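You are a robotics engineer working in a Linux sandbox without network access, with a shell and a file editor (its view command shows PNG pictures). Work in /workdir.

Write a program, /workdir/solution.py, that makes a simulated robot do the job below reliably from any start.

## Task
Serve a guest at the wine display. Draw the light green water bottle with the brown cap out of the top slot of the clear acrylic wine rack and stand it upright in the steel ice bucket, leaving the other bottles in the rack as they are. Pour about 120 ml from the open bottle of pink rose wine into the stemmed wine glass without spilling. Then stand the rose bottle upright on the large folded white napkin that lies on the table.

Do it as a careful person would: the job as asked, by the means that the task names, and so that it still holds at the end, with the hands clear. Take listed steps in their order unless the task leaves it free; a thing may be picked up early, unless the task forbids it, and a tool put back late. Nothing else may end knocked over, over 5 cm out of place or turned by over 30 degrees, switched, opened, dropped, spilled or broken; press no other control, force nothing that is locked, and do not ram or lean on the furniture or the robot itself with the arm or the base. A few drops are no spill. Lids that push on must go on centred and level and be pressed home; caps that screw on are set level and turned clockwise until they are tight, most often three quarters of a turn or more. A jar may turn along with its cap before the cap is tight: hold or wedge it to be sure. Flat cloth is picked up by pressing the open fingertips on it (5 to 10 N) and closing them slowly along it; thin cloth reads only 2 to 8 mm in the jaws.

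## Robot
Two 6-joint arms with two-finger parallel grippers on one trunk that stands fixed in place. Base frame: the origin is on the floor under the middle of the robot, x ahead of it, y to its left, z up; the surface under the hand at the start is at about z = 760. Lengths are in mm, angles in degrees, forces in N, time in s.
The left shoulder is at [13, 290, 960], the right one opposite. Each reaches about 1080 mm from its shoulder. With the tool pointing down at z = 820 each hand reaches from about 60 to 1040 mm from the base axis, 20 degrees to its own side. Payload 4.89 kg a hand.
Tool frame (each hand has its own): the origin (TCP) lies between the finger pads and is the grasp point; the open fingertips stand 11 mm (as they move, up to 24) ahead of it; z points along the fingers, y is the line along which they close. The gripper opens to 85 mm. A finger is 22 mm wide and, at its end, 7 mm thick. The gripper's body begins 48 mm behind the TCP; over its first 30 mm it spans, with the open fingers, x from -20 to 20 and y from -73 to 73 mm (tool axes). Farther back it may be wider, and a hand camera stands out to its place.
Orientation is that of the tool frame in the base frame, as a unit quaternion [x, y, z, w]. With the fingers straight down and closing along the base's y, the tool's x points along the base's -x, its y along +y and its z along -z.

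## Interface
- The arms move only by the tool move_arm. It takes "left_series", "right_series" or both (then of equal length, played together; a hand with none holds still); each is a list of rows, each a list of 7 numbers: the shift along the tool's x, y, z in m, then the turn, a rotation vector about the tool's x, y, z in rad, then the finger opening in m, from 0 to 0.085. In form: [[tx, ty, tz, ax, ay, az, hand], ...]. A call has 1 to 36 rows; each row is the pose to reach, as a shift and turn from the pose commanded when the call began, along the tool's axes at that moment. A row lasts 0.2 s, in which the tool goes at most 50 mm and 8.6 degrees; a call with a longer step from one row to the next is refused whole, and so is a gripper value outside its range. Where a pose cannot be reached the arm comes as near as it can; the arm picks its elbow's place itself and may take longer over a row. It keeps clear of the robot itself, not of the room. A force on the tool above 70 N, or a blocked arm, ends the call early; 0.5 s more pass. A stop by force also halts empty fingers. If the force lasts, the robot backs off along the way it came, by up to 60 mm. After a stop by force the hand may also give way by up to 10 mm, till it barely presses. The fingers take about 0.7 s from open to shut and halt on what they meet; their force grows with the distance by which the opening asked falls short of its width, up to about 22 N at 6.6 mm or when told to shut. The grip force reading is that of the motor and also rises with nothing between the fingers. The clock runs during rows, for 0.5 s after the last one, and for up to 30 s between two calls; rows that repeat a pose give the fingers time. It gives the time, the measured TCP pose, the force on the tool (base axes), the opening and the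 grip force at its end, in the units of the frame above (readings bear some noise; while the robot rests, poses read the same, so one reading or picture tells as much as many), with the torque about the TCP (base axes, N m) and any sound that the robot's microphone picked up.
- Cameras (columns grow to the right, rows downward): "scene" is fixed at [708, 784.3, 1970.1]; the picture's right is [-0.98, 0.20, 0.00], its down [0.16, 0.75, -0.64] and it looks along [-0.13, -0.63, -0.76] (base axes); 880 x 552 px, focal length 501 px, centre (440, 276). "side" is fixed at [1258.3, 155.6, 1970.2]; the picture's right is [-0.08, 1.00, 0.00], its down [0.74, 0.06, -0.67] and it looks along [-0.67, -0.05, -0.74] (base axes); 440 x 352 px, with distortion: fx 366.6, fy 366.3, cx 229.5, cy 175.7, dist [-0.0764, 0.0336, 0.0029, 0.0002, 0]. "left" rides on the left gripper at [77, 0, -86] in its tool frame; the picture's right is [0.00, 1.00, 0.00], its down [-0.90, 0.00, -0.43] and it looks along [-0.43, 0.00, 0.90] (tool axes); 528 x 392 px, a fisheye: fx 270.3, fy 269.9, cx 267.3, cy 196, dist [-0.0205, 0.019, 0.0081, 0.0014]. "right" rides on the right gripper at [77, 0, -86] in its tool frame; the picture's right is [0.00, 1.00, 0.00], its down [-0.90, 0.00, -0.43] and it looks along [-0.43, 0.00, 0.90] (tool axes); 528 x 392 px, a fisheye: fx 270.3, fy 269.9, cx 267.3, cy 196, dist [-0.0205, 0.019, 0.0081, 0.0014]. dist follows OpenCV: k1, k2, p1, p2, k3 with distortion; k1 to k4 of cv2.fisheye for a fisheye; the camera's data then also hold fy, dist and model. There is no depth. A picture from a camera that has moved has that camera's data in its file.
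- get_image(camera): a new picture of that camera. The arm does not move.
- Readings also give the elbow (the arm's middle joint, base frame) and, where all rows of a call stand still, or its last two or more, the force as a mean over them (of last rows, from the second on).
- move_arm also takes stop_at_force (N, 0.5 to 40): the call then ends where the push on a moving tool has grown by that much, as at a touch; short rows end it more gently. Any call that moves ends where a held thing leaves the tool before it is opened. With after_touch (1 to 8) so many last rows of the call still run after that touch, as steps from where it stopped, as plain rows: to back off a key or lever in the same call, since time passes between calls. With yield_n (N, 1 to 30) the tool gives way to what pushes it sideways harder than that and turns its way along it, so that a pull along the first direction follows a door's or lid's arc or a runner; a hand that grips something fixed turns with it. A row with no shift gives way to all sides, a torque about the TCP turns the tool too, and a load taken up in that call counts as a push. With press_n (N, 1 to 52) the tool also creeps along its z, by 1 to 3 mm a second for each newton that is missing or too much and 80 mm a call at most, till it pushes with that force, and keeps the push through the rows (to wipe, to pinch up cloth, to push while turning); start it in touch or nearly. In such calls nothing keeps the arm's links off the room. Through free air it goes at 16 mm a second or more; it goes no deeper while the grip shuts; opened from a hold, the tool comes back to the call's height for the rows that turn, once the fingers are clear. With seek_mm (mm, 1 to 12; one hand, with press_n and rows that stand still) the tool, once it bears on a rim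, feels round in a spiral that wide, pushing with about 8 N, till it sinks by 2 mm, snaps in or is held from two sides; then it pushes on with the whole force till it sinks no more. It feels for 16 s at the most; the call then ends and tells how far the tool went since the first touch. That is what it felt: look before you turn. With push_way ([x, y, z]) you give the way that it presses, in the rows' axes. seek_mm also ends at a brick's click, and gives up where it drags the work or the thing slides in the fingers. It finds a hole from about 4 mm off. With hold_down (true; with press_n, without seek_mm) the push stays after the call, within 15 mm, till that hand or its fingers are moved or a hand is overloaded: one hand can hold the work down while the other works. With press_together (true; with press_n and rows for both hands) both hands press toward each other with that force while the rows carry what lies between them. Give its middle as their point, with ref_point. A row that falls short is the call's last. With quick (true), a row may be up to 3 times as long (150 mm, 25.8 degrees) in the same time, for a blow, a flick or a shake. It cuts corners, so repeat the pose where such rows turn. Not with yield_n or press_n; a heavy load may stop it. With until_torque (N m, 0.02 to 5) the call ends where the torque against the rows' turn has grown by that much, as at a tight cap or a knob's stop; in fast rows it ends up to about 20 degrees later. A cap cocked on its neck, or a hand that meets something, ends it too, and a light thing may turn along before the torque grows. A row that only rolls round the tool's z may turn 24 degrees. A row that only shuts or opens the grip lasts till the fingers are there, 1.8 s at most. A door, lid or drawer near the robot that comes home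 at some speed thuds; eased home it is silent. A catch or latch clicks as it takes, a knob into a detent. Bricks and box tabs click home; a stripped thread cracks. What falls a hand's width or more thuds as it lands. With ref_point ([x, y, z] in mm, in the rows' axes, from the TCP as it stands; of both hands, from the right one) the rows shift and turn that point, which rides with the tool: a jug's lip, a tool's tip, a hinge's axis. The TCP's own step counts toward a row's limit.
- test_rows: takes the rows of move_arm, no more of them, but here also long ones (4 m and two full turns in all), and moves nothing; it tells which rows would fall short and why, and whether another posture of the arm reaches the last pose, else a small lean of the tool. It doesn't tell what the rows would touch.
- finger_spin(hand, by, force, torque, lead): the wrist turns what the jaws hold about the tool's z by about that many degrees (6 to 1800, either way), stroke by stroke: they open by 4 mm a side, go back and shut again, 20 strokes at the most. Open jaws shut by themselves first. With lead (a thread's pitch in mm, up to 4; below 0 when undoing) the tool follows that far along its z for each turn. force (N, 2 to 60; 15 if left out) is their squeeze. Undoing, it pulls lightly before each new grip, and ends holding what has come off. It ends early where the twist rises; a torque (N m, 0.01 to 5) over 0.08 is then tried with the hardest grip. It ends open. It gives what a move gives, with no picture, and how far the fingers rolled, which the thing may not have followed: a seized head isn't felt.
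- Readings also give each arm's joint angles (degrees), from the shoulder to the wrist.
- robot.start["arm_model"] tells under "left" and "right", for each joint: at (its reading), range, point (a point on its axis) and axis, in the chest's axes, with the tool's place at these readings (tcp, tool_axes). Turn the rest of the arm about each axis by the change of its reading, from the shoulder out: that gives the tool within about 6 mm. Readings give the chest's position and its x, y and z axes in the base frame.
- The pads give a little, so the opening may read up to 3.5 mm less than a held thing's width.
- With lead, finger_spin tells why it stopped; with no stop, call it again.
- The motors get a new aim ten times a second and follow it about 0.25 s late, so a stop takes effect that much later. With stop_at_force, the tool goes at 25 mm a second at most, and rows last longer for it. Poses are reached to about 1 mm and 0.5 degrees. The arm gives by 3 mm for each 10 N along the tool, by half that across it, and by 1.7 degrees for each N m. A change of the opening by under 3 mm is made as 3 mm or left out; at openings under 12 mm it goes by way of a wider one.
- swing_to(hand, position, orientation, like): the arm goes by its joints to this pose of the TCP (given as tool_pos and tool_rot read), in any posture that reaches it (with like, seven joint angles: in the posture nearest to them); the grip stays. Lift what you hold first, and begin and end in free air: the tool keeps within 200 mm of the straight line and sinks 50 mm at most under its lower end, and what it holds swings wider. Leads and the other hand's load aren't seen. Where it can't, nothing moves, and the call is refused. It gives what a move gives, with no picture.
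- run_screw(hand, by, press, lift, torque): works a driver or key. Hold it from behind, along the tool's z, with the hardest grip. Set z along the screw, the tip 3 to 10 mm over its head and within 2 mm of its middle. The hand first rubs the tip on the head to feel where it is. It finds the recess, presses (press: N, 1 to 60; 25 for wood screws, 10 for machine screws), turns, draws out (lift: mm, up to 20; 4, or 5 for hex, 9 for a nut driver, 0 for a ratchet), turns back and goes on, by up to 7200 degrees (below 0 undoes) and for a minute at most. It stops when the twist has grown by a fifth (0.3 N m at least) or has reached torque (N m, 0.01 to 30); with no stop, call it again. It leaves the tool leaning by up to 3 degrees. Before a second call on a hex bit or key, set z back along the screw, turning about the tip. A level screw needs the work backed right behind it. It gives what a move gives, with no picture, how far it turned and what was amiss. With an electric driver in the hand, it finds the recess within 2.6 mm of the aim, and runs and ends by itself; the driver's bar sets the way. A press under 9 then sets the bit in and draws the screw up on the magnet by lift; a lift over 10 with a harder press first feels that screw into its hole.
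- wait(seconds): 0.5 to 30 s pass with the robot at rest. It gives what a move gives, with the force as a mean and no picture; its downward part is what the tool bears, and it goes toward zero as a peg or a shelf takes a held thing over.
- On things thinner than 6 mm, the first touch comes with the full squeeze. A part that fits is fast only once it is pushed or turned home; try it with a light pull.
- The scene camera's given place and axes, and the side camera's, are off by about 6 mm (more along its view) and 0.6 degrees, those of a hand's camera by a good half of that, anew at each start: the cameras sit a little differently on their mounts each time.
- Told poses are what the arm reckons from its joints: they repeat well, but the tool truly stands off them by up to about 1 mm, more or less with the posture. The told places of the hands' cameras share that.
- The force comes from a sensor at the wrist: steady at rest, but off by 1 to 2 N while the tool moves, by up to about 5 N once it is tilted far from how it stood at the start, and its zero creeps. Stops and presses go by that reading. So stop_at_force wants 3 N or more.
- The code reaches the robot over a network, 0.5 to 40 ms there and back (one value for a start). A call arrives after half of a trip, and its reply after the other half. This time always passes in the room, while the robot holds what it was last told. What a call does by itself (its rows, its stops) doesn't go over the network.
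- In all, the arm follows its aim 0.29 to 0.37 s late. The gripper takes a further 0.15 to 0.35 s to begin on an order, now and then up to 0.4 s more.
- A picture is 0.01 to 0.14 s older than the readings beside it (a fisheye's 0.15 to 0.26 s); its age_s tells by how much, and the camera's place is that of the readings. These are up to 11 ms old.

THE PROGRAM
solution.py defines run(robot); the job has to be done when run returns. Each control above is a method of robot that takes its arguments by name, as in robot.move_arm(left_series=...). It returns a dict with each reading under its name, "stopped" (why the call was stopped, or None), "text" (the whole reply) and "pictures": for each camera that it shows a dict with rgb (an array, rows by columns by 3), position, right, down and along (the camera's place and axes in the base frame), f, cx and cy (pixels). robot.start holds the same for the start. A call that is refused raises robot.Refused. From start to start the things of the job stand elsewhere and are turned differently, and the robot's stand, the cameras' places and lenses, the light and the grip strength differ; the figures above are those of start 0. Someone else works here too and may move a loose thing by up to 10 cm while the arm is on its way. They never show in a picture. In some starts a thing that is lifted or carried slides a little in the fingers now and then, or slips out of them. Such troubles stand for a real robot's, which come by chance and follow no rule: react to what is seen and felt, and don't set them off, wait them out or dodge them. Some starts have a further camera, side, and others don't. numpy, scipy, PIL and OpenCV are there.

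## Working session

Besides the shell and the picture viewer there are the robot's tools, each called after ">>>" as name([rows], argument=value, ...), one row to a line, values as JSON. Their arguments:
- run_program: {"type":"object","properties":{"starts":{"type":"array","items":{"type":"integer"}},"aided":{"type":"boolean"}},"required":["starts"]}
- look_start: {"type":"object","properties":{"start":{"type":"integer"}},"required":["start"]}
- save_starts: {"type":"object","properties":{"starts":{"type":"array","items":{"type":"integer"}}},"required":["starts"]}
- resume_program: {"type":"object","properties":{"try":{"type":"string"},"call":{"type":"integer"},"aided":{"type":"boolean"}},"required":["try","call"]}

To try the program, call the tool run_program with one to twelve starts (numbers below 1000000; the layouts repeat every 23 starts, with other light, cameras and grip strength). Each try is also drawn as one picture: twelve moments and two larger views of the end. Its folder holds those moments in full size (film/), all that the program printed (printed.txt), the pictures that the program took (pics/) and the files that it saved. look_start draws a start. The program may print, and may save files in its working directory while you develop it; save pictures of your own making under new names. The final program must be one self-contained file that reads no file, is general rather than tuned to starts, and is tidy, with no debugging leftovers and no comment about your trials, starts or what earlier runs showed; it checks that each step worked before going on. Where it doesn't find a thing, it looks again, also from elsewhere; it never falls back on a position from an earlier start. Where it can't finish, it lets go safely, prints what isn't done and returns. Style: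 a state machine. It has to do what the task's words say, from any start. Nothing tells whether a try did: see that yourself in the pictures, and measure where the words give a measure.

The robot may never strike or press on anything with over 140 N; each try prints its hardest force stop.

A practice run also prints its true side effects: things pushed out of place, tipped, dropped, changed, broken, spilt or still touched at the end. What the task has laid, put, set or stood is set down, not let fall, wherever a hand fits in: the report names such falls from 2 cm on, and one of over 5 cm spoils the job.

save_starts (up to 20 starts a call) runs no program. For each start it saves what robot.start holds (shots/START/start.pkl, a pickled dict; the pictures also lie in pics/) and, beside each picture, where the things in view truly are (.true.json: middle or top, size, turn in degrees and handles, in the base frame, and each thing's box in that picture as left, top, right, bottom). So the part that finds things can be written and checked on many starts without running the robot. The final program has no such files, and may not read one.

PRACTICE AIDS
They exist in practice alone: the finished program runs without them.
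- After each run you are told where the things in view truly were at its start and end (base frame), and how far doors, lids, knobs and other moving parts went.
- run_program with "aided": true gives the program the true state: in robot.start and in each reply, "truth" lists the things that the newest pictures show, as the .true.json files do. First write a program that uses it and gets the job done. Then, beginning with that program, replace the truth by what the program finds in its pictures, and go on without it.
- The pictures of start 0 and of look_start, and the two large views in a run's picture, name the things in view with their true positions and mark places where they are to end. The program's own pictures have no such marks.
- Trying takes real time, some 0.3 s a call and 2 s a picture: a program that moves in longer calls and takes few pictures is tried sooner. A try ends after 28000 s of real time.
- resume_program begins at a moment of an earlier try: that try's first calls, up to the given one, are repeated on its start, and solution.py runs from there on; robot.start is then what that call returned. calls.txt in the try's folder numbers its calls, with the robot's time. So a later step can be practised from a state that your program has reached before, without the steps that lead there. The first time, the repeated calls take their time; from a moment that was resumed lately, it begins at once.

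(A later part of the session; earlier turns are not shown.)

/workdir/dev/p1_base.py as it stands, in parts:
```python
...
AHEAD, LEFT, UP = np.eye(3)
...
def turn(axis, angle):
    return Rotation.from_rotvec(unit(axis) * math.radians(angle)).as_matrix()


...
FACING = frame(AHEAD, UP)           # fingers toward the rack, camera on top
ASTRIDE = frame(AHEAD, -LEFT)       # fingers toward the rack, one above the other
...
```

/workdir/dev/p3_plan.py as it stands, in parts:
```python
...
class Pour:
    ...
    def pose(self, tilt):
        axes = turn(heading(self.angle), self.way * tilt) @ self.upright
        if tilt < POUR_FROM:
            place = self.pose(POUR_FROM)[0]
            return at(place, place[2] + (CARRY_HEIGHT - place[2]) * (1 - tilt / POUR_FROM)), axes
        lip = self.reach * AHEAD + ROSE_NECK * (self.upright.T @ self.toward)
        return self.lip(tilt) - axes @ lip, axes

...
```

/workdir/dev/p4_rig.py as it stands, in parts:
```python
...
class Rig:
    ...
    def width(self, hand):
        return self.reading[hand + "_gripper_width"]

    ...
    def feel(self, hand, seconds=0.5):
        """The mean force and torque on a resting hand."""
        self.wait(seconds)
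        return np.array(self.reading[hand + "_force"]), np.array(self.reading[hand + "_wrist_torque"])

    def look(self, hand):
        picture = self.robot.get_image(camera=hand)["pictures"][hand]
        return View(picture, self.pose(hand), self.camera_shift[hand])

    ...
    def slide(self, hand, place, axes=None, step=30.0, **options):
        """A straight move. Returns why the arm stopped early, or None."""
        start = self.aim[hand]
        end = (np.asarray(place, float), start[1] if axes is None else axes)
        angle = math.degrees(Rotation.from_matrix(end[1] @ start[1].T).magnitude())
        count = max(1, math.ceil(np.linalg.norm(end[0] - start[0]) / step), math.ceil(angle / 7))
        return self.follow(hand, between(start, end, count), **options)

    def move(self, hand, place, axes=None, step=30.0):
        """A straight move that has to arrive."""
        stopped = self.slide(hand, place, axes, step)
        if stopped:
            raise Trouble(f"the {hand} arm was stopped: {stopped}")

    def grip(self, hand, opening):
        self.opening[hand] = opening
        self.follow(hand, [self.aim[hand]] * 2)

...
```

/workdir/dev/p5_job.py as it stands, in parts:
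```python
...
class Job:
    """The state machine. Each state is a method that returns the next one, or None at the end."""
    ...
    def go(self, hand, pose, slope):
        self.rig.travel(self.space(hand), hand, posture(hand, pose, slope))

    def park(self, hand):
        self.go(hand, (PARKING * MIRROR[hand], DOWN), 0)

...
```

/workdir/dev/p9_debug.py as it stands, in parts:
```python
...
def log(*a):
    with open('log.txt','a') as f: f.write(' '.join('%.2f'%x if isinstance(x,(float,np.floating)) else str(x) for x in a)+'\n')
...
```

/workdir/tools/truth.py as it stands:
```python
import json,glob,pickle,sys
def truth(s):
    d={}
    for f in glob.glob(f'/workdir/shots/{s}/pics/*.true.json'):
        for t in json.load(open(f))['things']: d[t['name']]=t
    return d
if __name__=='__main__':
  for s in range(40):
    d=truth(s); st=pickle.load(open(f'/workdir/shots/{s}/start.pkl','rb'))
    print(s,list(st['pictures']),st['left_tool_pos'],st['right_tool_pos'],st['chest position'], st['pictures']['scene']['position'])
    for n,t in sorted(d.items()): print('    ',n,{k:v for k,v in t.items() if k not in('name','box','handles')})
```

View /workdir/runs/011_start0/film.png

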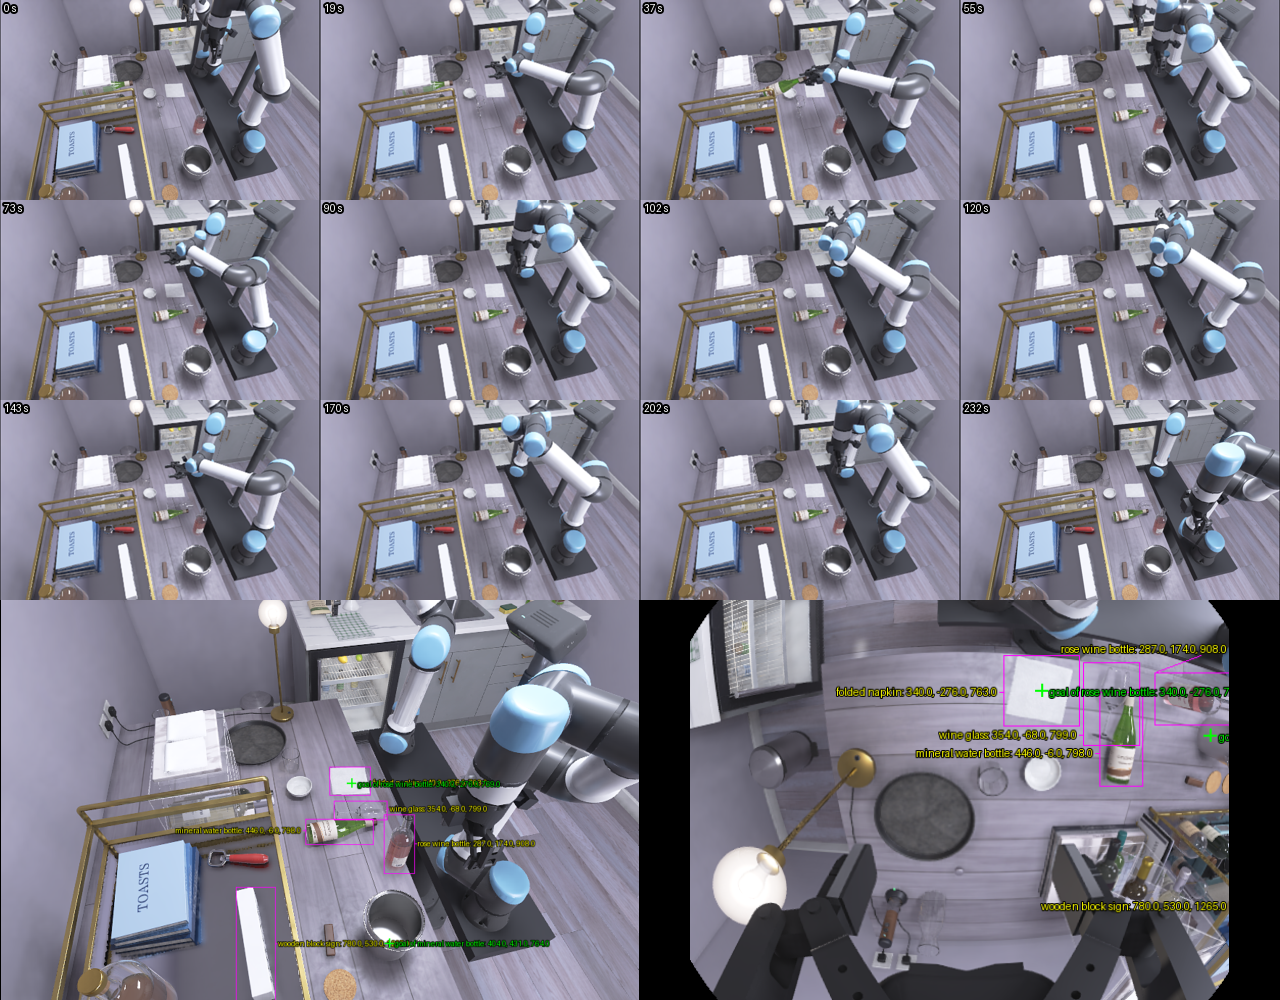

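```bash
cd /workdir; ls runs/004_start15 runs/005_start15 runs/006_start15 runs/011_start0 | head -120; for r in 004 005 006; do echo == $r; head -c 2500 runs/${r}_start15/printed.txt; done; sed -n 18,30p runs/011_start0/calls.txt | cut -c1-400
```

```text
runs/004_start15:
film
film.png
pics
printed.txt
solution.py

runs/005_start15:
calls.txt
film
film.png
pics
printed.txt
solution.py

runs/006_start15:
a83_0.pkl
a83_1.pkl
a83_2.pkl
a84_0.pkl
a84_1.pkl
a84_2.pkl
a85_0.pkl
a85_1.pkl
a85_2.pkl
a86_0.pkl
a86_1.pkl
a86_2.pkl
a87_0.pkl
a87_1.pkl
a87_2.pkl
a88_0.pkl
a88_1.pkl
a88_2.pkl
a89_0.pkl
a89_1.pkl
a89_2.pkl
a90_0.pkl
a90_1.pkl
a90_2.pkl
b60.pkl
calls.txt
film
film.png
pics
printed.txt
solution.py
up.pkl

runs/011_start0:
calls.txt
film
film.png
log.txt
p003.pkl
p004.pkl
p014.pkl
p016.pkl
p018.pkl
p020.pkl
p038.pkl
p039.pkl
p049.pkl
p051.pkl
p053.pkl
p066.pkl
p067.pkl
p077.pkl
p079.pkl
p081.pkl
p094.pkl
p095.pkl
p105.pkl
p107.pkl
p109.pkl
p122.pkl
p123.pkl
p133.pkl
p135.pkl
p137.pkl
p150.pkl
p151.pkl
p161.pkl
p163.pkl
p165.pkl
pics
printed.txt
solution.py
== 004
Traceback (most recent call last):
  File "solution.py", line 88, in run
    b.swing(h,G-150*z+[0,0,330],R,-1); b.show(h)
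    ~~~~~~~^^^^^^^^^^^^^^^^^^^^^^^^^^
  File "solution.py", line 76, in swing
    q=min(sol,key=lambda q:np.abs(q-s.q(h)).sum())
ValueError: min() iterable argument is empty
== 005
 right t 3.2 p [ 275.3  -43.3 1200.1] dp [-0.05  0.18  0.1 ] dr [ 0.05 -0.07  0.03] F [-0.2, 0.6, 0.7] T [-0.08, 0.02, -0.11] w 85.3 0.0 q [  6. -35. 126.   2. -26.   0.]
 right t 6.7 p [274.7 -43.7 870.2] dp [-0.65 -0.22  0.2 ] dr [ 0.09 -0.13  0.08] F [-0.1, 0.9, 0.1] T [0.01, -0.02, -0.12] w 85.3 0.1 q [  6.  19. 160.  89. -26.   0.]
zero right t 11.9 p [301.2  26.9 870. ] dp [ 0.2 -0.1  0. ] dr [-0.02 -0.11 -0.04] F [-0.6, 0.4, -0.3] T [0.04, -0.03, -0.15] w 85.3 0.0 q [ 24.  22. 147.  79. -44.  -0.]
shut right t 14.2 p [301.   27.1 870. ] dp [0.  0.1 0. ] dr [ 0.05 -0.07  0.12] F [-0.8, 0.1, 0.2] T [0.02, -0.21, -0.19] w 75.6 40.5 q [ 24.  22. 147.  79. -44.   0.]
lift right t 17.0 p [300.5  26.6 900. ] dp [-0.5 -0.4  0. ] dr [ 0.05 -0.07  0.12] F [-0.7, 0.7, -10.2] T [-0.02, 0.01, -0.15] w 75.6 40.8 q [ 24.  15. 146.  71. -44.  -0.]
lift right t 19.9 p [ 301.1   26.4 1020.3] dp [ 0.1 -0.6  0.3] dr [-0.02 -0.11  0.19] F [-0.3, 0.4, -10.6] T [0.02, -0.03, -0.12] w 75.6 40.3 q [ 24.  -8. 140.  42. -44.  -0.]
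 left t 24.8 p [ 486.7   57.  1019. ] dp [-0.5  -0.06  0.16] dr [-0.1  -0.23 -0.17] F [-0.3, 0.3, 1.7] T [0.16, 0.15, 0.05] w 85.3 0.1 q [  4.  13. 106. -22. -33. -46.]
up0 right t 29.2 p [ 427.2  -66.9 1027.9] dp [ 0.32  0.11 -0.1 ] dr [ 0.05 -0.07  0.12] F [-0.5, 0.7, -10.0] T [-0.06, 0.01, -0.17] w 75.6 40.8 q [ -2.  -2. 133.  41. -18.   0.]
clock: 29.2
left_tool_pos: [486.8, 57.0, 1019.1]
left_tool_rot: [0.688, -0.49, 0.437, 0.309]
left_force: [-0.5, 0.3, 1.6]
left_mean force: [-0.44, 0.18, 1.68]
left_wrist_torque: [0.13, 0.13, 0.1]
left_gripper_width: 85.3
left_grip_force: 0.0
left_joint angles: [3.6, 13.2, 0.0, 105.5, -21.9, -33.6, -45.6]
left_elbow: [156.0, 406.9, 1374.0]
right_tool_pos: [427.2, -66.9, 1027.9]
right_tool_rot: [0.578, 0.406, 0.579, -0.406]
right_force: [-0.5, 0.7, -10.0]
right_mean force: [-0.52, 0.77, -9.92]
right_wrist_torque: [-0.06, 0.01, -0.17]
right_gripper_width: 75.6
right_grip_force: 40.8
right_joint angles: [-1.8, -2.1, 0.0, 133.1, 41.3, -18.1, 0.1]
right_elbow: [44.9, -413.0, 1385.1]
chest position: [-0.0, 0.0, 959.9]
chest axes: [[1.0, 0.0, -0.0001], [0.0, 1.0, 0.0], [0.0001, 0.0, 1.0]]
50 right t 33.6 p [362.8 -43.8 935.6] dp [ 0.06 -0.13  0.08] dr [ 0.07 -0.06  0.02] F [0.0, 0.3, -9.7] T [-0.11, -0.08, -0.06] w 75.6 40.2 q [  4.   6. 146.  62. -24.  50.]
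60 right t 37.8 p [365.4 -44.4 908.8] dp [-0.45  0.4   0.18] dr [-0.01 -0.05  0.18] F [-0.1, 0.9, -9.6] T [-0.14, -0.08, -0.1] w 75.6 40.7 q [  4.  12. 147.  69.== 006
83 right t 96.7 p [348.8 -38.1 978. ] dp [ 0.21  0.42 -0.11] dr [ 0.01 -0.01 -0.17] F [-0.4, 0.6, -10.3] T [-0.05, -0.04, -0.13] w 75.6 41.1 q [  6.  -3. 145.  52. -26.  83.]
84 right t 103.9 p [349.  -38.4 981. ] dp [ 0.53  0.07 -0.38] dr [ 0.    0.07 -0.06] F [-0.2, 0.2, -10.3] T [-0.02, -0.05, -0.11] w 75.6 40.7 q [  6.  -4. 145.  51. -26.  84.]
85 right t 111.2 p [348.3 -38.6 984.7] dp [-0.1  -0.15  0.05] dr [-0.07  0.16 -0.13] F [-0.2, 0.0, -9.9] T [-0.03, -0.04, -0.08] w 75.6 41.3 q [  6.  -5. 144.  49. -26.  85.]
86 right t 118.3 p [348.4 -38.6 987.9] dp [ 0.01 -0.16 -0.02] dr [ 0.02 -0.2  -0.12] F [-0.2, 0.3, -9.6] T [-0.01, -0.02, -0.12] w 75.6 40.3 q [  5.  -5. 144.  49. -26.  86.]
87 right t 125.2 p [348.2 -38.7 991.6] dp [-0.23 -0.24  0.41] dr [-0.13 -0.02 -0.13] F [-0.1, 0.1, -9.1] T [-0.03, -0.02, -0.08] w 75.6 40.2 q [  5.  -6. 144.  48. -26.  87.]
88 right t 132.4 p [348.3 -38.8 994.9] dp [-0.23 -0.31  0.43] dr [-0.01 -0.22 -0.12] F [-0.6, 0.5, -8.9] T [0.02, -0.05, -0.16] w 75.6 40.4 q [  5.  -6. 144.  48. -26.  88.]
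89 right t 139.3 p [348.5 -38.6 998.3] dp [-0.18 -0.05  0.57] dr [ 0.   -0.07 -0.12] F [-0.4, 0.7, -8.2] T [0.0, -0.02, -0.15] w 75.6 39.8 q [  5.  -7. 143.  46. -26.  89.]
90 right t 146.4 p [ 348.6  -38.6 1001.9] dp [-0.28  0.02  0.9 ] dr [-0.25 -0.04 -0.11] F [-0.5, 0.7, -7.7] T [-0.01, -0.02, -0.16] w 75.6 41.1 q [  5.  -8. 143.  45. -26.  90.]
60 right t 150.2 p [365.9 -45.1 908.4] dp [ 0.05 -0.3  -0.22] dr [-0.02  0.22  0.08] F [-0.1, 0.1, -7.1] T [-0.17, -0.12, -0.06] w 75.6 40.2 q [  3.  12. 147.  69. -23.  60.]
up1 right t 158.7 p [ 427.4  -67.1 1028. ] dp [ 0.52 -0.09  0.  ] dr [ 0.29  0.01 -0.22] F [-0.6, 0.4, -7.8] T [-0.01, -0.02, -0.16] w 75.6 40.2 q [ -2.  -2. 133.  42. -19.   1.]
[-0.6, 0.3, -7.9]
[-0.4, 0.3, -7.9]
[-0.6, 0.4, -7.9]
[-0.5, 0.2, -7.8]
[-0.5, 0.1, -7.9]
[-0.5, 0.3, -7.6]
{'name': 'wine glass', 'centre': [534.0, -106.0, 862.0], 'size': [81.0, 79.0, 205.0], 'yaw': 102.0, 'tilt': 0, 'foot_top_z': [760.0, 965.0], 'handles': [[534.0, -106.0, 818.0]]} {'name': 'rose wine bottle', 'centre': [427.0, -67.0, 1067.0], 'size': [76.0, 76.0, 297.0], 'yaw': 85.0, 'tilt': 0, 'foot_top_z': [918.0, 1215.0]}
18 24.1 s get_image
19 25.0 s move_arm
20 25.0 s get_image
21 28.8 s move_arm
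22 30.9 s move_arm
23 33.5 s move_arm
24 35.3 s move_arm
25 37.5 s move_arm
26 39.6 s move_arm
27 41.2 s move_arm
28 42.0 s move_arm
29 43.8 s swing_to
30 45.5 s swing_to
```

```bash
cd /workdir; head -c 3500 runs/003_start15/printed.txt; echo; grep -n "def run" -A45 runs/003_start15/solution.py | cut -c1-220; ls runs/003_start15/pics runs/003_start15/film runs/011_start0/film runs/011_start0/pics | head -80; ls v | head -100
```

```text
/workdir/runs/003_start15 ['.link', 'solution.py', 'printed.txt', 'pics'] True
clock: 5.3
left_tool_pos: [532.6, -3.1, 1330.4]
left_tool_rot: [0.501, 0.5, 0.499, 0.5]
left_force: [-0.9, 1.0, 2.3]
left_wrist_torque: [-0.04, 0.43, 0.04]
left_gripper_width: 85.3
left_grip_force: 0.1
left_joint angles: [45.2, 10.0, 0.0, 72.4, -7.8, -135.0, 90.1]
left_elbow: [106.8, 363.0, 1379.2]
right_tool_pos: [512.8, -282.4, 1229.7]
right_tool_rot: [0.0, 1.0, 0.0, 0.0]
right_force: [0.4, -0.7, 0.6]
right_wrist_torque: [0.08, 0.05, -0.01]
right_gripper_width: 85.3
right_grip_force: 0.2
right_joint angles: [0.5, -3.8, 0.0, 80.8, 77.0, 90.0, 0.5]
right_elbow: [32.0, -412.9, 1383.9]
chest position: [-0.1, 0.0, 959.9]
chest axes: [[1.0, 0.0, 0.0], [0.0, 1.0, 0.0], [0.0, 0.0, 1.0]]
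 left t 5.3 p [ 532.6   -3.1 1330.4] dp [-0.4 -0.1  0.4] dr [ 0.    0.11 -0.11] F [-0.9, 1.0, 2.3] T [-0.04, 0.43, 0.04] w 85.3 0.1 q [  45.   10.   72.   -8. -135.   90.]
clock: 7.0
left_tool_pos: [533.1, -3.1, 1202.1]
left_tool_rot: [0.501, 0.499, 0.499, 0.501]
left_force: [-1.3, 1.1, 2.3]
left_wrist_torque: [-0.04, 0.46, 0.0]
left_gripper_width: 85.3
left_grip_force: 0.1
left_joint angles: [45.2, 10.6, 0.0, 90.6, 11.1, -135.0, 90.0]
left_elbow: [109.9, 359.9, 1378.0]
right_tool_pos: [512.8, -282.4, 1229.7]
right_tool_rot: [0.0, 1.0, 0.0, 0.0]
right_force: [0.5, -0.5, 0.5]
right_wrist_torque: [0.05, 0.08, -0.01]
right_gripper_width: 85.3
right_grip_force: 0.1
right_joint angles: [0.5, -3.8, 0.0, 80.8, 77.0, 90.0, 0.5]
right_elbow: [32.0, -412.9, 1383.9]
left joints allow a turn about the tool's z of: [260.0, -80.0]
chest position: [-0.1, 0.0, 959.9]
chest axes: [[1.0, 0.0, 0.0], [0.0, 1.0, 0.0], [0.0, 0.0, 1.0]] ['stopped', 'text', 'clock', 'left_tool_pos', 'left_tool_rot', 'left_force', 'left_wrist_torque', 'left_gripper_width', 'left_grip_force', 'left_joint angles', 'left_elbow', 'right_tool_pos', 'right_tool_rot', 'right_force', 'right_wrist_torque', 'right_gripper_width', 'right_grip_force', 'right_joint angles', 'right_elbow', "left joints allow a turn about the tool's z of", 'chest position', 'chest axes', 'truth', 'pictures'] []
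 left t 7.0 p [ 533.1   -3.1 1202.1] dp [ 0.1 -0.1  0.1] dr [ 0.    0.   -0.23] F [-1.3, 1.1, 2.3] T [-0.04, 0.46, 0.0] w 85.3 0.1 q [  45.   11.   91.   11. -135.   90.]
at left t 11.9 p [ 688.1   -3.1 1201.7] dp [ 0.1 -0.1 -0.3] dr [ 0.    0.11 -0.11] F [-1.7, 1.8, 2.2] T [-0.04, 0.41, -0.09] w 85.3 0.0 q [  34.   23.   74.    7. -124.   90.]
zero left t 13.4 p [ 687.9   -3.2 1201.8] dp [-0.1 -0.2 -0.2] dr [ 0.    0.11 -0.11] F [-1.7, 1.6, 2.1] T [-0.04, 0.41, -0.06] w 85.3 0.0 q [  34.   23.   74.    7. -124.   90.]
shut left t 15.4 p [ 687.9   -3.3 1201.4] dp [-0.1 -0.3 -0.6] dr [-0.   -0.11 -0.11] F [-1.8, 1.6, 2.2] T [-0.04, 0.26, -0.09] w 32.3 40.5 q [  34.   23.   74.    8. -124.   90.]
pull1 left t 17.7 p [ 659.5   -3.  1201.5] dp [ 1.5  0.  -0.5] dr [ 0.   -0.23 -0.23] F [2.8, -1.1, 2.4] T [-0.05, 0.25, -0.04] w 32.1 40.5 q [  36.   20.   78.    9. -126.   90.]
pull2 left t 19.9 p [ 629.1   -3.2 1201.5] dp [ 1.1 -0.2 -0.5] dr [-0.   -0.34 -0.34] F [2.7, 0.2, 2.0] T [-0.04, 0.15, -0.1] w 32.1 41.0 q [  38.   18.   82.   10. -127.   90.]
pull3 left t 22.2 p [ 598.9   -3.1 1201.6] dp [ 0.9 -0.1 -0.4] dr [-0.   -0.34 -0.34] F [2.4, 0.6, 2.4] T [-0.04, 0.15, -0.15] w 32.1 40.8 q [  40.   15.   85.   11. -130.   90.]
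pull4 left t 24.5 p [ 569.    -3.2 1201.4] dp [ 1.  -0.2 -0.6] dr [-0.06 -0.4  -0.29] F [1.9, 1.2, 2.6] T [-0.03, 0.18, -0.11] w 
82:def run(robot):
83-    b=Bot(robot); print(os.getcwd(), os.listdir('.'), os.path.exists('/workdir/dev/lib.py'))
84-    c=np.array(b.truth['mineral water bottle']['centre']); tip=c[0]-143
85-    h='left'
86-    R=frame([1,0,0],[0,1,0])
87-    r=b.swing(h,[tip-120,c[1],1330],R,1); print(r['text']); b.show(h)
88-    r=b.line(h,[tip-120,c[1],1202]); print(r['text'], list(r.keys()), list(r['pictures'].keys())); b.show(h)
89-    b.pic(h)
90-    b.line(h,[tip-40,c[1],1202]); b.pic(h)
91-    b.line(h,[tip+35,c[1],1202],stop_at_force=5); b.pic(h); b.show(h,'at')
92-    b.wait(1); b.show(h,'zero')
93-    b.hand(h,0); b.show(h,'shut'); b.pic(h)
94-    for k in range(1,9):
95-        b.line(h,[tip+35-30*k,c[1],1202],mm=10); b.wait(0.5); b.show(h,f'pull{k}')
96-        if k%2==0: b.pic(h)
97-    b.pic('scene')
98-    print(b.truth['mineral water bottle'])
runs/003_start15/film:
00_0s.png
01_5s.png
02_5s.png
03_12s.png
04_18s.png
05_18s.png
06_23s.png
07_23s.png
08_29s.png
09_34s.png
10_34s.png
11_34s.png

runs/003_start15/pics:
000_left.json
000_left.png
000_right.json
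000_right.png
000_scene.json
000_scene.png
000_side.json
000_side.png
004_left.json
004_left.png
006_left.json
006_left.png
009_left.json
009_left.png
012_left.json
012_left.png
018_left.json
018_left.png
024_left.json
024_left.png
030_left.json
030_left.png
035_left.json
035_left.png
036_scene.json
036_scene.png

runs/011_start0/film:
00_0s.png
01_19s.png
02_37s.png
03_55s.png
04_73s.png
05_90s.png
06_102s.png
07_120s.png
08_143s.png
09_170s.png
10_202s.png
11_232s.png

runs/011_start0/pics:
000_left.json
000_left.png
000_right.json
000_right.png
000_scene.json
000_scene.png
000_side.json
000_side.png
003_left.json
003_left.png
004_right.json
004_right.png
017_left.json
017_left.png
019_left.json
019_left.png
022_left.json
022_left.png
024_left.json
024_left.png
047_left.json
047_left.png
048_right.json
a.png
b.png
m1.png
m2.png
```

```bash
cd /workdir; grep -E "^pull|^shut|^zero|mineral" runs/003_start15/printed.txt | cut -c1-220; cat tools/mont.py; cat tools/data.py; python3 - <<'E'
from PIL import Image
a=[Image.open(f'/workdir/runs/003_start15/pics/{n}_left.png') for n in ('004','009','018','035')]
m=Image.new('RGB',(1056,784))
for i,x in enumerate(a): m.paste(x,((i%2)*528,(i//2)*392))
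m.save('/workdir/v/a.png')
E
```

```text
zero left t 13.4 p [ 687.9   -3.2 1201.8] dp [-0.1 -0.2 -0.2] dr [ 0.    0.11 -0.11] F [-1.7, 1.6, 2.1] T [-0.04, 0.41, -0.06] w 85.3 0.0 q [  34.   23.   74.    7. -124.   90.]
shut left t 15.4 p [ 687.9   -3.3 1201.4] dp [-0.1 -0.3 -0.6] dr [-0.   -0.11 -0.11] F [-1.8, 1.6, 2.2] T [-0.04, 0.26, -0.09] w 32.3 40.5 q [  34.   23.   74.    8. -124.   90.]
pull1 left t 17.7 p [ 659.5   -3.  1201.5] dp [ 1.5  0.  -0.5] dr [ 0.   -0.23 -0.23] F [2.8, -1.1, 2.4] T [-0.05, 0.25, -0.04] w 32.1 40.5 q [  36.   20.   78.    9. -126.   90.]
pull2 left t 19.9 p [ 629.1   -3.2 1201.5] dp [ 1.1 -0.2 -0.5] dr [-0.   -0.34 -0.34] F [2.7, 0.2, 2.0] T [-0.04, 0.15, -0.1] w 32.1 41.0 q [  38.   18.   82.   10. -127.   90.]
pull3 left t 22.2 p [ 598.9   -3.1 1201.6] dp [ 0.9 -0.1 -0.4] dr [-0.   -0.34 -0.34] F [2.4, 0.6, 2.4] T [-0.04, 0.15, -0.15] w 32.1 40.8 q [  40.   15.   85.   11. -130.   90.]
pull4 left t 24.5 p [ 569.    -3.2 1201.4] dp [ 1.  -0.2 -0.6] dr [-0.06 -0.4  -0.29] F [1.9, 1.2, 2.6] T [-0.03, 0.18, -0.11] w 32.1 40.6 q [  42.   13.   88.   12. -132.   90.]
pull5 left t 26.8 p [ 538.9   -2.9 1202. ] dp [0.9 0.1 0. ] dr [ 0.06 -0.29 -0.29] F [1.0, 1.0, 2.1] T [-0.04, 0.16, -0.1] w 32.1 40.8 q [  45.   11.   90.   12. -134.   90.]
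pull6 left t 29.0 p [ 506.2   -2.7 1201.3] dp [-1.8  0.3 -0.7] dr [-0.    0.46 -0.23] F [-4.8, 1.0, 2.1] T [-0.06, 0.59, -0.09] w 31.6 40.9 q [  48.    9.   92.   11. -137.   90.]
pull7 left t 31.3 p [ 478.1   -2.  1200.1] dp [ 0.1  1.  -1.9] dr [-0.    2.86 -0.11] F [-0.8, 1.6, -2.7] T [-0.04, 2.01, -0.09] w 31.6 40.7 q [  50.    8.   92.    6. -140.   93.]
pull8 left t 33.5 p [ 447.8   -1.7 1200.1] dp [-0.2  1.3 -1.9] dr [-0.    2.86 -0.11] F [-1.1, 1.0, -2.8] T [-0.07, 1.99, 0.02] w 31.6 40.3 q [  53.    6.   94.    6. -143.   94.]
{'name': 'mineral water bottle', 'centre': [556.0, -1.0, 1194.0], 'size': [78.0, 78.0, 280.0], 'yaw': 93.0, 'tilt': 86, 'foot_top_z': [1131.0, 1257.0]}
import sys,cv2,numpy as np
def mont(files,out,cols,scale=1.0,labels=None):
    ims=[]
    for i,f in enumerate(files):
        im=cv2.imread(f) if isinstance(f,str) else f.copy()
        if im is None: continue
        im=cv2.resize(im,None,fx=scale,fy=scale,interpolation=cv2.INTER_AREA if scale<1 else cv2.INTER_CUBIC)
        if labels: cv2.putText(im,str(labels[i]),(4,18),cv2.FONT_HERSHEY_SIMPLEX,0.6,(0,255,255),2)
        ims.append(im)
    h=max(i.shape[0] for i in ims); w=max(i.shape[1] for i in ims)
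    rows=(len(ims)+cols-1)//cols
    M=np.zeros((rows*h,cols*w,3),np.uint8)
    for k,im in enumerate(ims): M[k//cols*h:k//cols*h+im.shape[0],k%cols*w:k%cols*w+im.shape[1]]=im
    cv2.imwrite(out,M)
import sys,pickle,time; sys.path.insert(0,'/workdir/tools')
from truth import truth
from mont import mont
for f in ('p1_base','p2_vision','p3_plan'): exec(open(f'/workdir/dev/{f}.py').read())
DEBUG=[]
def log(*a): DEBUG.append(a)
np.set_printoptions(precision=1,suppress=True,linewidth=200)
RUN8=(0,1,2,3,4,5,7,8,9,11); STARTS=[s for s in range(40) if s!=21]
def shots(s): return pickle.load(open(f'/workdir/runs/008_start{s}/shots.pkl','rb'))
def start(s):
    st=pickle.load(open(f'/workdir/shots/{s}/start.pkl','rb'))
    T={n:np.array(t.get('centre') or t.get('top')) for n,t in truth(s).items() if t.get('centre') or t.get('top')}
    return {h:(st['pictures'][h],(np.array(st[h+'_tool_pos']),Rotation.from_quat(st[h+'_tool_rot']).as_matrix()),T) for h in HANDS}
def V(sh,shift=np.zeros(3)): return View(sh[0],sh[1],shift)
```

View /workdir/v/a.png

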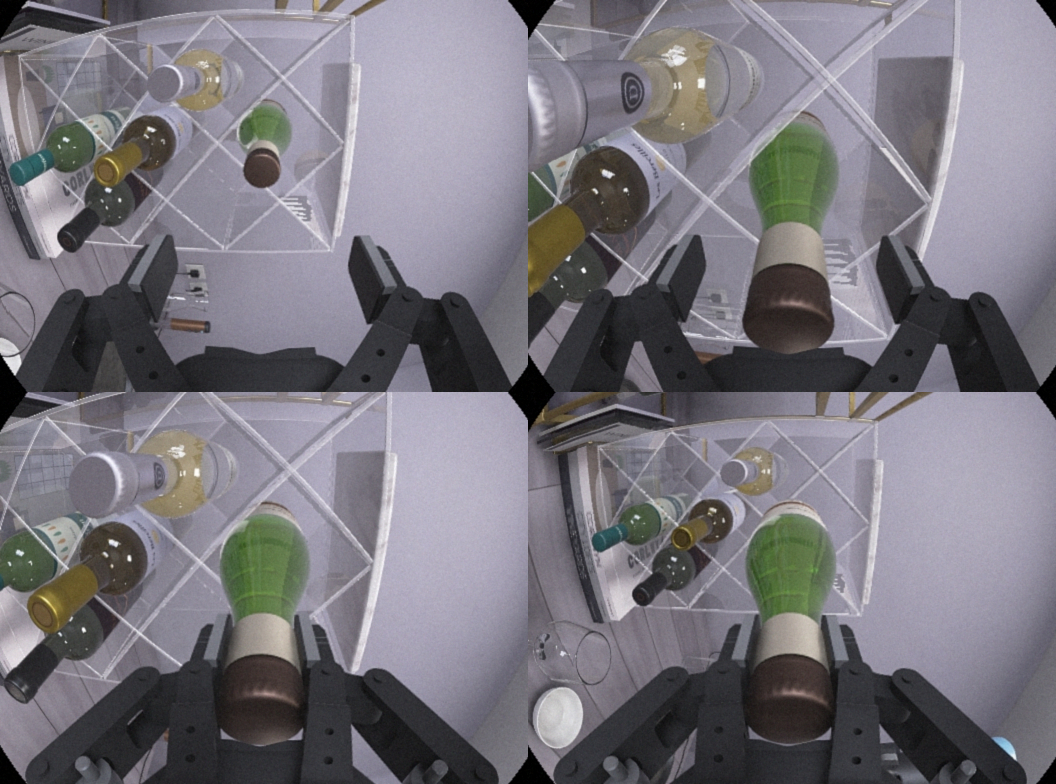

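View /workdir/runs/011_start0/film/02_37s.png

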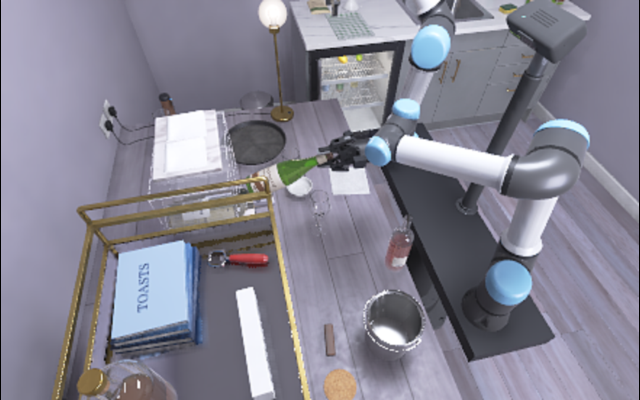

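```bash
cd /workdir; cat > tools/exp.sh <<'E'
#!/bin/bash
# build the solution with an experiment appended: exp.sh file
cd /workdir; cat dev/p1_base.py dev/p2_vision.py dev/p3_plan.py dev/p4_rig.py dev/p5_job.py $1 dev/p9_debug.py > solution.py; python3 -m py_compile solution.py && wc -l solution.py
E
chmod +x tools/exp.sh; cat > dev/e1.py <<'E'

def run(robot):
    job=Job(robot); rig=job.rig
    c=np.array(robot.T['mineral water bottle']); tip=np.array([c[0]-141.5,c[1],1202.5]); job.rack=tip
    job.park('right'); job.go('left',(tip-150*AHEAD,FACING),90)
    rig.move('left',tip-70*AHEAD,ASTRIDE)
    rig.move('left',tip+10*AHEAD,step=15); rig.grip('left',0); tip=tip-40*AHEAD; rig.move('left',tip+10*AHEAD,step=10); rig.grip('left',85)
    for depth in (24,34,40,45):
        rig.look('left'); c=np.array(robot.T['mineral water bottle']); tip=np.array([c[0]-141.5,c[1],1202.5])
        P=tip+depth*AHEAD
        rig.slide('left',P,step=5,stop_at_force=6); F0,T0=rig.feel('left'); rig.grip('left',0)
        log('depth',depth,rig.pose('left')[0]-tip,F0,T0,rig.width('left'),rig.reading['left_grip_force'])
        for a in (0,2,4,6,8,10,13,16,20):
            rig.slide('left',P,turn(LEFT,a)@ASTRIDE); F,T=rig.feel('left')
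            log('   ',a,F-F0,T-T0,rig.width('left'),rig.reading['left_grip_force'],math.degrees(math.asin(rig.pose('left')[1][2,2])))
            if a==10: rig.look('left')
        rig.slide('left',P,ASTRIDE); rig.grip('left',85); rig.slide('left',tip,step=10)
E
tools/exp.sh dev/e1.py
```

```text
1262 solution.py
```

>>> run_program(starts=[0,15], aided=true)

```text
start 0: the program ran to its end; ended at 140 s after 118 calls; force stops 0; side effects: none; picture: runs/012_start0/film.png
truly, at the start (base frame, mm): mineral water bottle middle [846.0, -3.0, 1203.0], turned 90.0 degrees; wine bucket top [404.0, 431.0, 764.0], turned 124.0 degrees; rose wine bottle middle [287.0, 174.0, 908.0], turned -5.0 degrees; wine glass middle [527.0, -45.0, 862.0], turned 146.0 degrees; folded napkin middle [340.0, -276.0, 763.0], turned 82.0 degrees
truly, at the end (base frame, mm): mineral water bottle middle [835.0, -3.0, 1203.0], turned 90.0 degrees; wine bucket top [404.0, 431.0, 764.0], turned 124.0 degrees; rose wine bottle middle [287.0, 174.0, 908.0], turned -5.0 degrees; wine glass middle [527.0, -45.0, 862.0], turned 146.0 degrees; folded napkin middle [340.0, -276.0, 763.0], turned 82.0 degrees; screw cap middle [701.0, -3.0, 1202.0], turned 90.0 degrees; screw cap middle [704.0, 73.0, 1127.0], turned 90.0 degrees; foil capsule middle [735.0, -3.0, 1051.0], turned 90.0 degrees; white wine bottle middle [849.0, 73.0, 1128.0], turned 90.0 degrees; foil capsule middle [720.0, -80.0, 979.0], turned 90.0 degrees; marble board middle [902.0, -23.0, 1312.0], turned -88.0 degrees; cocktail napkin middle [901.0, 37.0, 1321.0], its own corners [[849.0, 87.0, 1319.0], [848.0, 85.0, 1320.0], [849.0, 84.0, 1320.0], [850.0, 86.0, 1321.0]], 26% lying open;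 acrylic wine rack middle [897.0, -3.0, 1072.0], turned -90.0 degrees; cocktail napkin middle [901.0, -81.0, 1321.0], its own corners [[849.0, -31.0, 1319.0], [848.0, -33.0, 1320.0], [849.0, -34.0, 1320.0], [850.0, -32.0, 1321.0]], 26% lying open; gold-topped wine bottle middle [858.0, -3.0, 1051.0], turned 90.0 degrees; screw cap middle [722.0, -3.0, 900.0], turned 90.0 degrees

start 15: the program ran to its end; ended at 144 s after 117 calls; force stops 0; side effects: none; picture: runs/012_start15/film.png
truly, at the start (base frame, mm): mineral water bottle middle [796.0, -3.0, 1203.0], turned 90.0 degrees; wine bucket top [417.0, 209.0, 764.0], turned -26.0 degrees; rose wine bottle middle [301.0, 27.0, 908.0], turned 86.0 degrees; wine glass middle [534.0, -106.0, 862.0], turned 102.0 degrees; folded napkin middle [306.0, -374.0, 763.0], turned -3.0 degrees; bottle opener middle [750.0, 325.0, 1247.0], turned -15.0 degrees; screw cap middle [653.0, 74.0, 1127.0], turned 90.0 degrees; screw cap middle [662.0, -3.0, 1202.0], turned 90.0 degrees; bottle stopper middle [735.0, 365.0, 1009.0], turned -102.0 degrees; wooden block sign middle [730.0, 530.0, 1265.0], turned -86.0 degrees; bottle stopper middle [730.0, 485.0, 1073.0], turned -80.0 degrees; ice bucket handle middle [390.0, 157.0, 927.0], turned to 93.0 degrees (shut 93.0, open -93.0); foil capsule middle [669.0, -79.0, 979.0], turned 90.0 degrees; foil capsule middle [684.0, -3.0, 1051.0], turned 90.0 degrees; white wine bottle middle [798.0, 74.0, 1128.0], turned 90.0 degrees; ice bucket middle [417.0, 209.0, 855.0], turned -26.0 degrees
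truly, at the end (base frame, mm): mineral water bottle middle [792.0, -3.0, 1204.0], turned 90.0 degrees; rose wine bottle middle [301.0, 27.0, 908.0], turned 86.0 degrees; wine glass middle [534.0, -106.0, 862.0], turned 102.0 degrees; folded napkin middle [306.0, -374.0, 763.0], turned -3.0 degrees; screw cap middle [658.0, -3.0, 1202.0], turned 90.0 degrees; screw cap middle [653.0, 74.0, 1127.0], turned 90.0 degrees; foil capsule middle [684.0, -3.0, 1051.0], turned 90.0 degrees; white wine bottle middle [798.0, 74.0, 1128.0], turned 90.0 degrees; foil capsule middle [669.0, -79.0, 979.0], turned 90.0 degrees; marble board middle [852.0, -23.0, 1312.0], turned -88.0 degrees; acrylic wine rack middle [847.0, -3.0, 1072.0], turned -90.0 degrees; cocktail napkin middle [851.0, 37.0, 1321.0], its own corners [[798.0, 87.0, 1319.0], [797.0, 85.0, 1320.0], [798.0, 84.0, 1320.0], [800.0, 86.0, 1321.0]], 26% lying open; gold-topped wine bottle middle [808.0, -3.0, 1051.0], turned 90.0 degrees; cocktail napkin middle [851.0, -81.0, 1321.0], its own corners [[798.0, -31.0, 1319.0], [797.0, -33.0, 1320.0], [798.0, -34.0, 1320.0], [800.0, -32.0, 1321.0]], 26% lying open; screw cap middle [671.0, -3.0, 900.0], turned 90.0 degrees; black-labelled wine bottle middle [795.0, -79.0, 979.0], turned 90.0 degrees
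truly, parts that move: ice bucket handle turns from 93 (shut) to -93 (open) degrees: 93 at the start, 93 to 93 on the way, 93 at the end
```

```bash
cd /workdir; for s in 0 15; do echo == $s; grep -v "allow a turn\|pic \|  truth [wrf]" runs/012_start$s/log.txt | cut -c1-200; done
```

```text
== 0
  truth mineral water bottle [846.0, -3.0, 1203.0] 0.00
  truth mineral water bottle [808.0, -3.0, 1203.0] 22.80
depth 24 [23.5  0.3  0.1] [0.4 2.6 2.9] [ 0.06  0.35 -0.48] 32.00 21.70
    0 [0.  0.1 0.4] [ 0.01  0.01 -0.04] 32.00 22.00 0.00
    2 [-0.4  0.6  0.2] [-0.06 -0.39 -0.08] 32.00 21.60 -1.43
    4 [-2.4  0.7  1.2] [-0.04 -0.84  0.04] 32.00 22.20 -2.35
  stopped 25 stopped in row 1 (left hand): the held thing left the tool; the commanded pose is now the measured one
    6 [ 0.5  0.  -1.6] [-0.01 -0.59  0.05] 32.80 20.70 -3.10
    8 [-0.1 -0.2  0.3] [-0.08 -1.09  0.04] 32.80 21.70 -4.36
    10 [-0.3  0.6  1. ] [ 0.01 -1.09 -0.07] 33.90 21.70 -6.07
    13 [-3.   0.1  1.9] [-0.08 -1.15 -0.02] 36.00 21.80 -9.17
    16 [-2.8 -0.6  2.1] [-0.07 -1.3   0.05] 38.10 21.40 -11.71
    20 [-3.9 -0.6  1.6] [-0.12 -1.4   0.09] 41.30 21.80 -15.87
depth 34 [33.4 -0.2  0.7] [0.4 3.2 3.2] [ 0.08  0.4  -0.58] 32.00 21.00
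    0 [ 0.3 -0.4 -2.2] [-0.01  0.56  0.1 ] 32.00 21.90 0.86
    2 [ 0.2 -0.4 -3.1] [-0.06 -0.23  0.06] 31.70 21.80 0.17
    4 [-0.5 -0.4  0.1] [-0.01 -0.92  0.14] 31.70 21.50 -0.23
    6 [-0.8  0.3  0.8] [-0.05 -1.31  0.32] 33.30 20.50 -2.23
    8 [-1.4  1.1  1. ] [-0.13 -1.12  0.36] 34.70 20.50 -4.13
  stopped 55 stopped in row 1 (left hand): the held thing left the tool; the commanded pose is now the measured one
    10 [-1.4 -0.5 -2. ] [-0.03 -0.55  0.14] 35.20 19.90 -5.10
  stopped 58 stopped in row 1 (left hand): the held thing left the tool; the commanded pose is now the measured one
    13 [-0.8 -0.8 -0.1] [-0.07 -0.51  0.14] 35.50 19.90 -5.85
  stopped 60 stopped in row 1 (left hand): the held thing left the tool; the commanded pose is now the measured one
    16 [-0.4 -0.5  0.2] [-0.07 -0.49  0.1 ] 36.00 19.60 -6.42
  stopped 62 stopped in row 1 (left hand): the held thing left the tool; the commanded pose is now the measured one
    20 [ 0.3 -1.   0.2] [-0.09 -0.64  0.15] 36.80 19.70 -7.86
  truth mineral water bottle [815.0, -3.0, 1203.0] 80.90
  stopped 64 stopped in row 3 (left hand): the held thing left the tool; the commanded pose is now the measured one
depth 40 [37.2  0.8  2.2] [0.2 2.9 3.7] [ 0.12  0.46 -0.54] 41.30 18.30
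    0 [ 0.5  0.4 -2.5] [ 0.    1.01 -0.05] 41.30 18.70 7.00
    2 [-0.3  0.4 -7. ] [-0.03  0.87 -0.03] 38.70 18.70 5.45
    4 [-1.2  0.1 -7.8] [-0.04  0.83  0.05] 36.50 19.80 3.49
    6 [ 0.   0.3 -6.8] [-0.08  0.67  0.07] 33.90 20.30 1.72
    8 [-0.1  0.1 -4.9] [-0.07  0.06  0.01] 33.60 21.50 0.80
    10 [ 0.   0.  -2.8] [-0.17 -0.51  0.04] 33.60 21.20 -0.46
    13 [-2.  -0.3  0.9] [-0.09 -1.35  0.16] 33.30 21.30 -1.89
    16 [-3.4  0.8  1.4] [-0.13 -1.36  0.22] 36.50 19.20 -4.93
    20 [-2.2  0.6 -0.5] [-0.11 -1.05  0.33] 40.00 18.40 -9.70
  truth mineral water bottle [827.0, -3.0, 1204.0] 108.50
  stopped 90 stopped in row 3 (left hand): the held thing left the tool; the commanded pose is now the measured one
depth 45 [41.5  1.1  4.9] [0.8 3.1 3.7] [ 0.09  0.47 -0.57] 41.30 18.90
    0 [-0.6 -0.3 -3.2] [0.02 1.11 0.03] 41.30 18.10 4.70
    2 [-0.9 -0.2 -8. ] [-0.02  0.83 -0.02] 39.20 19.30 3.15
    4 [-0.5 -0.1 -7. ] [-0.02  0.5   0.02] 37.60 19.80 1.89
    6 [-1.   0.1 -3.8] [-0.09 -0.28  0.09] 37.60 19.50 1.20
    8 [-1.  -0.5 -3. ] [-0.06 -0.38  0.08] 37.10 20.00 -0.17
    10 [-0.9 -0.1 -2.1] [-0.06 -0.61  0.05] 37.10 20.20 -2.12
    13 [-2.1  0.2  2. ] [-0.12 -1.46  0.06] 36.80 20.10 -3.79
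    16 [-3.6 -0.4  1.2] [-0.09 -1.37  0.14] 40.00 18.30 -6.88
    20 [-5.8 -0.4  1.1] [-0.12 -1.36  0.21] 43.50 17.50 -11.07
  truth mineral water bottle [835.0, -3.0, 1205.0] 136.60
  stopped 116 stopped in row 3 (left hand): the held thing left the tool; the commanded pose is now the measured one
wall 160.75
== 15
  truth mineral water bottle [796.0, -3.0, 1203.0] 0.00
  truth mineral water bottle [757.0, -3.0, 1204.0] 20.30
depth 24 [24.  -0.1 -0.5] [-1.6  1.   1.8] [-0.05  0.37  0.  ] 32.10 40.90
    0 [-0.7  0.2  0.1] [ 0.02 -0.01 -0.04] 32.10 40.70 0.11
    2 [-0.1  0.3  0. ] [-0.01 -0.61  0.02] 32.10 41.10 -1.15
    4 [0.3 0.2 1.1] [-0.07 -1.02 -0.1 ] 32.10 40.70 -1.95
    6 [ 0.8 -0.4  3.3] [ 0.04 -1.73 -0.11] 32.10 40.80 -2.86
  stopped 26 stopped in row 1 (left hand): the held thing left the tool; the commanded pose is now the measured one
    8 [1.3 0.9 0.2] [ 0.01 -0.81 -0.11] 32.80 39.80 -3.21
  stopped 28 stopped in row 1 (left hand): the held thing left the tool; the commanded pose is now the measured one
    10 [0.7 0.1 0.1] [ 0.04 -0.63  0.  ] 33.20 39.60 -2.92
  stopped 31 stopped in row 1 (left hand): the held thing left the tool; the commanded pose is now the measured one
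    13 [1.  0.5 0. ] [ 0.01 -0.67 -0.08] 32.80 39.90 -3.09
  stopped 33 stopped in row 1 (left hand): the held thing left the tool; the commanded pose is now the measured one
    16 [0.5 0.4 0.5] [ 0.01 -0.63 -0.09] 32.80 39.90 -3.33
  stopped 35 stopped in row 1 (left hand): the held thing left the tool; the commanded pose is now the measured one
    20 [1.7 0.1 0.3] [ 0.   -0.86 -0.02] 32.80 40.10 -3.78
  truth mineral water bottle [756.0, -2.0, 1221.0] 47.00
  truth mineral water bottle [759.0, -3.0, 1203.0] 50.00
  truth mineral water bottle [760.0, -2.0, 1207.0] 57.00
depth 34 [34.3  0.6  3.7] [-2.1  1.5  2.5] [ 0.01  0.54 -0.06] 43.50 36.60
    0 [  0.2   0.3 -10.5] [ 0.05  1.57 -0.14] 43.50 35.60 12.23
    2 [ 0.5 -1.4 -9.1] [-0.02  1.06 -0.15] 42.00 30.70 10.90
    4 [ 0.  -0.1 -8.1] [ 0.01  0.99 -0.1 ] 40.00 31.10 9.12
    6 [ 0.1  0.1 -7.3] [-0.01  0.92  0.05] 37.70 31.40 7.16
    8 [-0.3  0.4 -8.3] [0.02 0.95 0.03] 36.00 33.80 5.39
    10 [ 1.3 -0.5 -7.5] [-0.07  0.9   0.04] 34.00 35.60 3.38
    13 [-0.4 -0.6 -6.6] [-0.03  0.51  0.07] 32.30 37.60 0.92
    16 [ 1.4  0.  -3. ] [-0.09 -0.64  0.02] 32.10 35.10 -0.34
    20 [-0.2  0.1  1.4] [-0.06 -1.35 -0.04] 32.10 35.00 -2.92
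  truth mineral water bottle [765.0, -2.0, 1215.0] 78.80
  stopped 63 stopped in row 3 (left hand): the held thing left the tool; the commanded pose is now the measured one
  truth mineral water bottle [766.0, -3.0, 1203.0] 80.90
  truth mineral water bottle [769.0, -3.0, 1210.0] 88.50
depth 40 [38.7 -0.8  9.5] [-2.   1.4  2.4] [-0.02  0.52 -0.05] 44.40 36.10
  truth mineral water bottle [777.0, -2.0, 1205.0] 90.10
  stopped 70 stopped in row 2 (left hand): the held thing left the tool; the commanded pose is now the measured one
    0 [-0.2 -0.1 -3.4] [-0.02 -0.2  -0.02] 32.10 40.40 0.69
    2 [ 0.  -1.9  3.1] [-0.08 -0.76  0.05] 32.10 40.50 -0.11
    4 [-0.9 -0.8  2.6] [-0.07 -1.44 -0.04] 32.10 40.90 -0.97
    6 [-0.1 -0.3  3.7] [-0.05 -2.05 -0.06] 32.10 40.20 -2.18
  stopped 78 stopped in row 1 (left hand): the held thing left the tool; the commanded pose is now the measured one
    8 [ 1.2 -0.2  0. ] [-0.01 -0.9   0.03] 32.10 39.80 -2.06
    10 [ 1.8 -1.1  1.8] [-0.01 -1.65 -0.04] 32.10 39.80 -2.46
  stopped 83 stopped in row 1 (left hand): the held thing left the tool; the commanded pose is now the measured one
    13 [ 1.5  0.2 -0.7] [-0.03 -1.07 -0.04] 32.80 39.00 -3.44
  stopped 85 stopped in row 1 (left hand): the held thing left the tool; the commanded pose is now the measured one
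    16 [ 0.8 -0.3 -0.4] [-0.1  -0.93  0.07] 32.10 39.40 -3.21
  stopped 87 stopped in row 1 (left hand): the held thing left the tool; the commanded pose is now the measured one
    20 [ 1.7 -0.5 -0.7] [-0.02 -0.96  0.11] 32.30 39.50 -3.61
  truth mineral water bottle [776.0, -1.0, 1221.0] 109.10
  truth mineral water bottle [779.0, -3.0, 1204.0] 110.90
  truth mineral water bottle [783.0, -3.0, 1206.0] 119.30
depth 45 [44.1  0.8  4. ] [-6.8  1.5  0.7] [-0.01  0.54 -0.04] 50.00 34.30
    0 [ 5.2 -0.1 -2.4] [ 0.02  1.59 -0.01] 49.60 33.20 12.29
    2 [ 4.6  0.  -1.2] [-0.03  1.09 -0.01] 48.40 29.10 11.43
    4 [ 5.8 -0.4 -3.5] [0.01 1.44 0.03] 43.30 33.70 8.38
    6 [ 5.6  1.  -2.6] [0.01 1.41 0.11] 40.70 33.00 6.77
    8 [ 5.6  0.5 -2.7] [0.02 1.43 0.18] 37.90 32.20 4.70
    10 [ 5.5  0.8 -1.7] [-0.03  1.22  0.18] 35.10 31.70 2.81
    13 [ 5.6  0.3 -1.2] [-0.04  1.24  0.31] 31.20 40.00 -0.23
    16 [ 4.9  1.3 -3. ] [-0.09 -0.01  0.32] 31.20 39.60 -0.97
    20 [5.9 0.7 3.7] [-0.15 -1.72  0.31] 30.80 39.00 -2.01
  truth mineral water bottle [789.0, -2.0, 1223.0] 141.00
  truth mineral water bottle [792.0, -3.0, 1204.0] 142.80
wall 172.82
```

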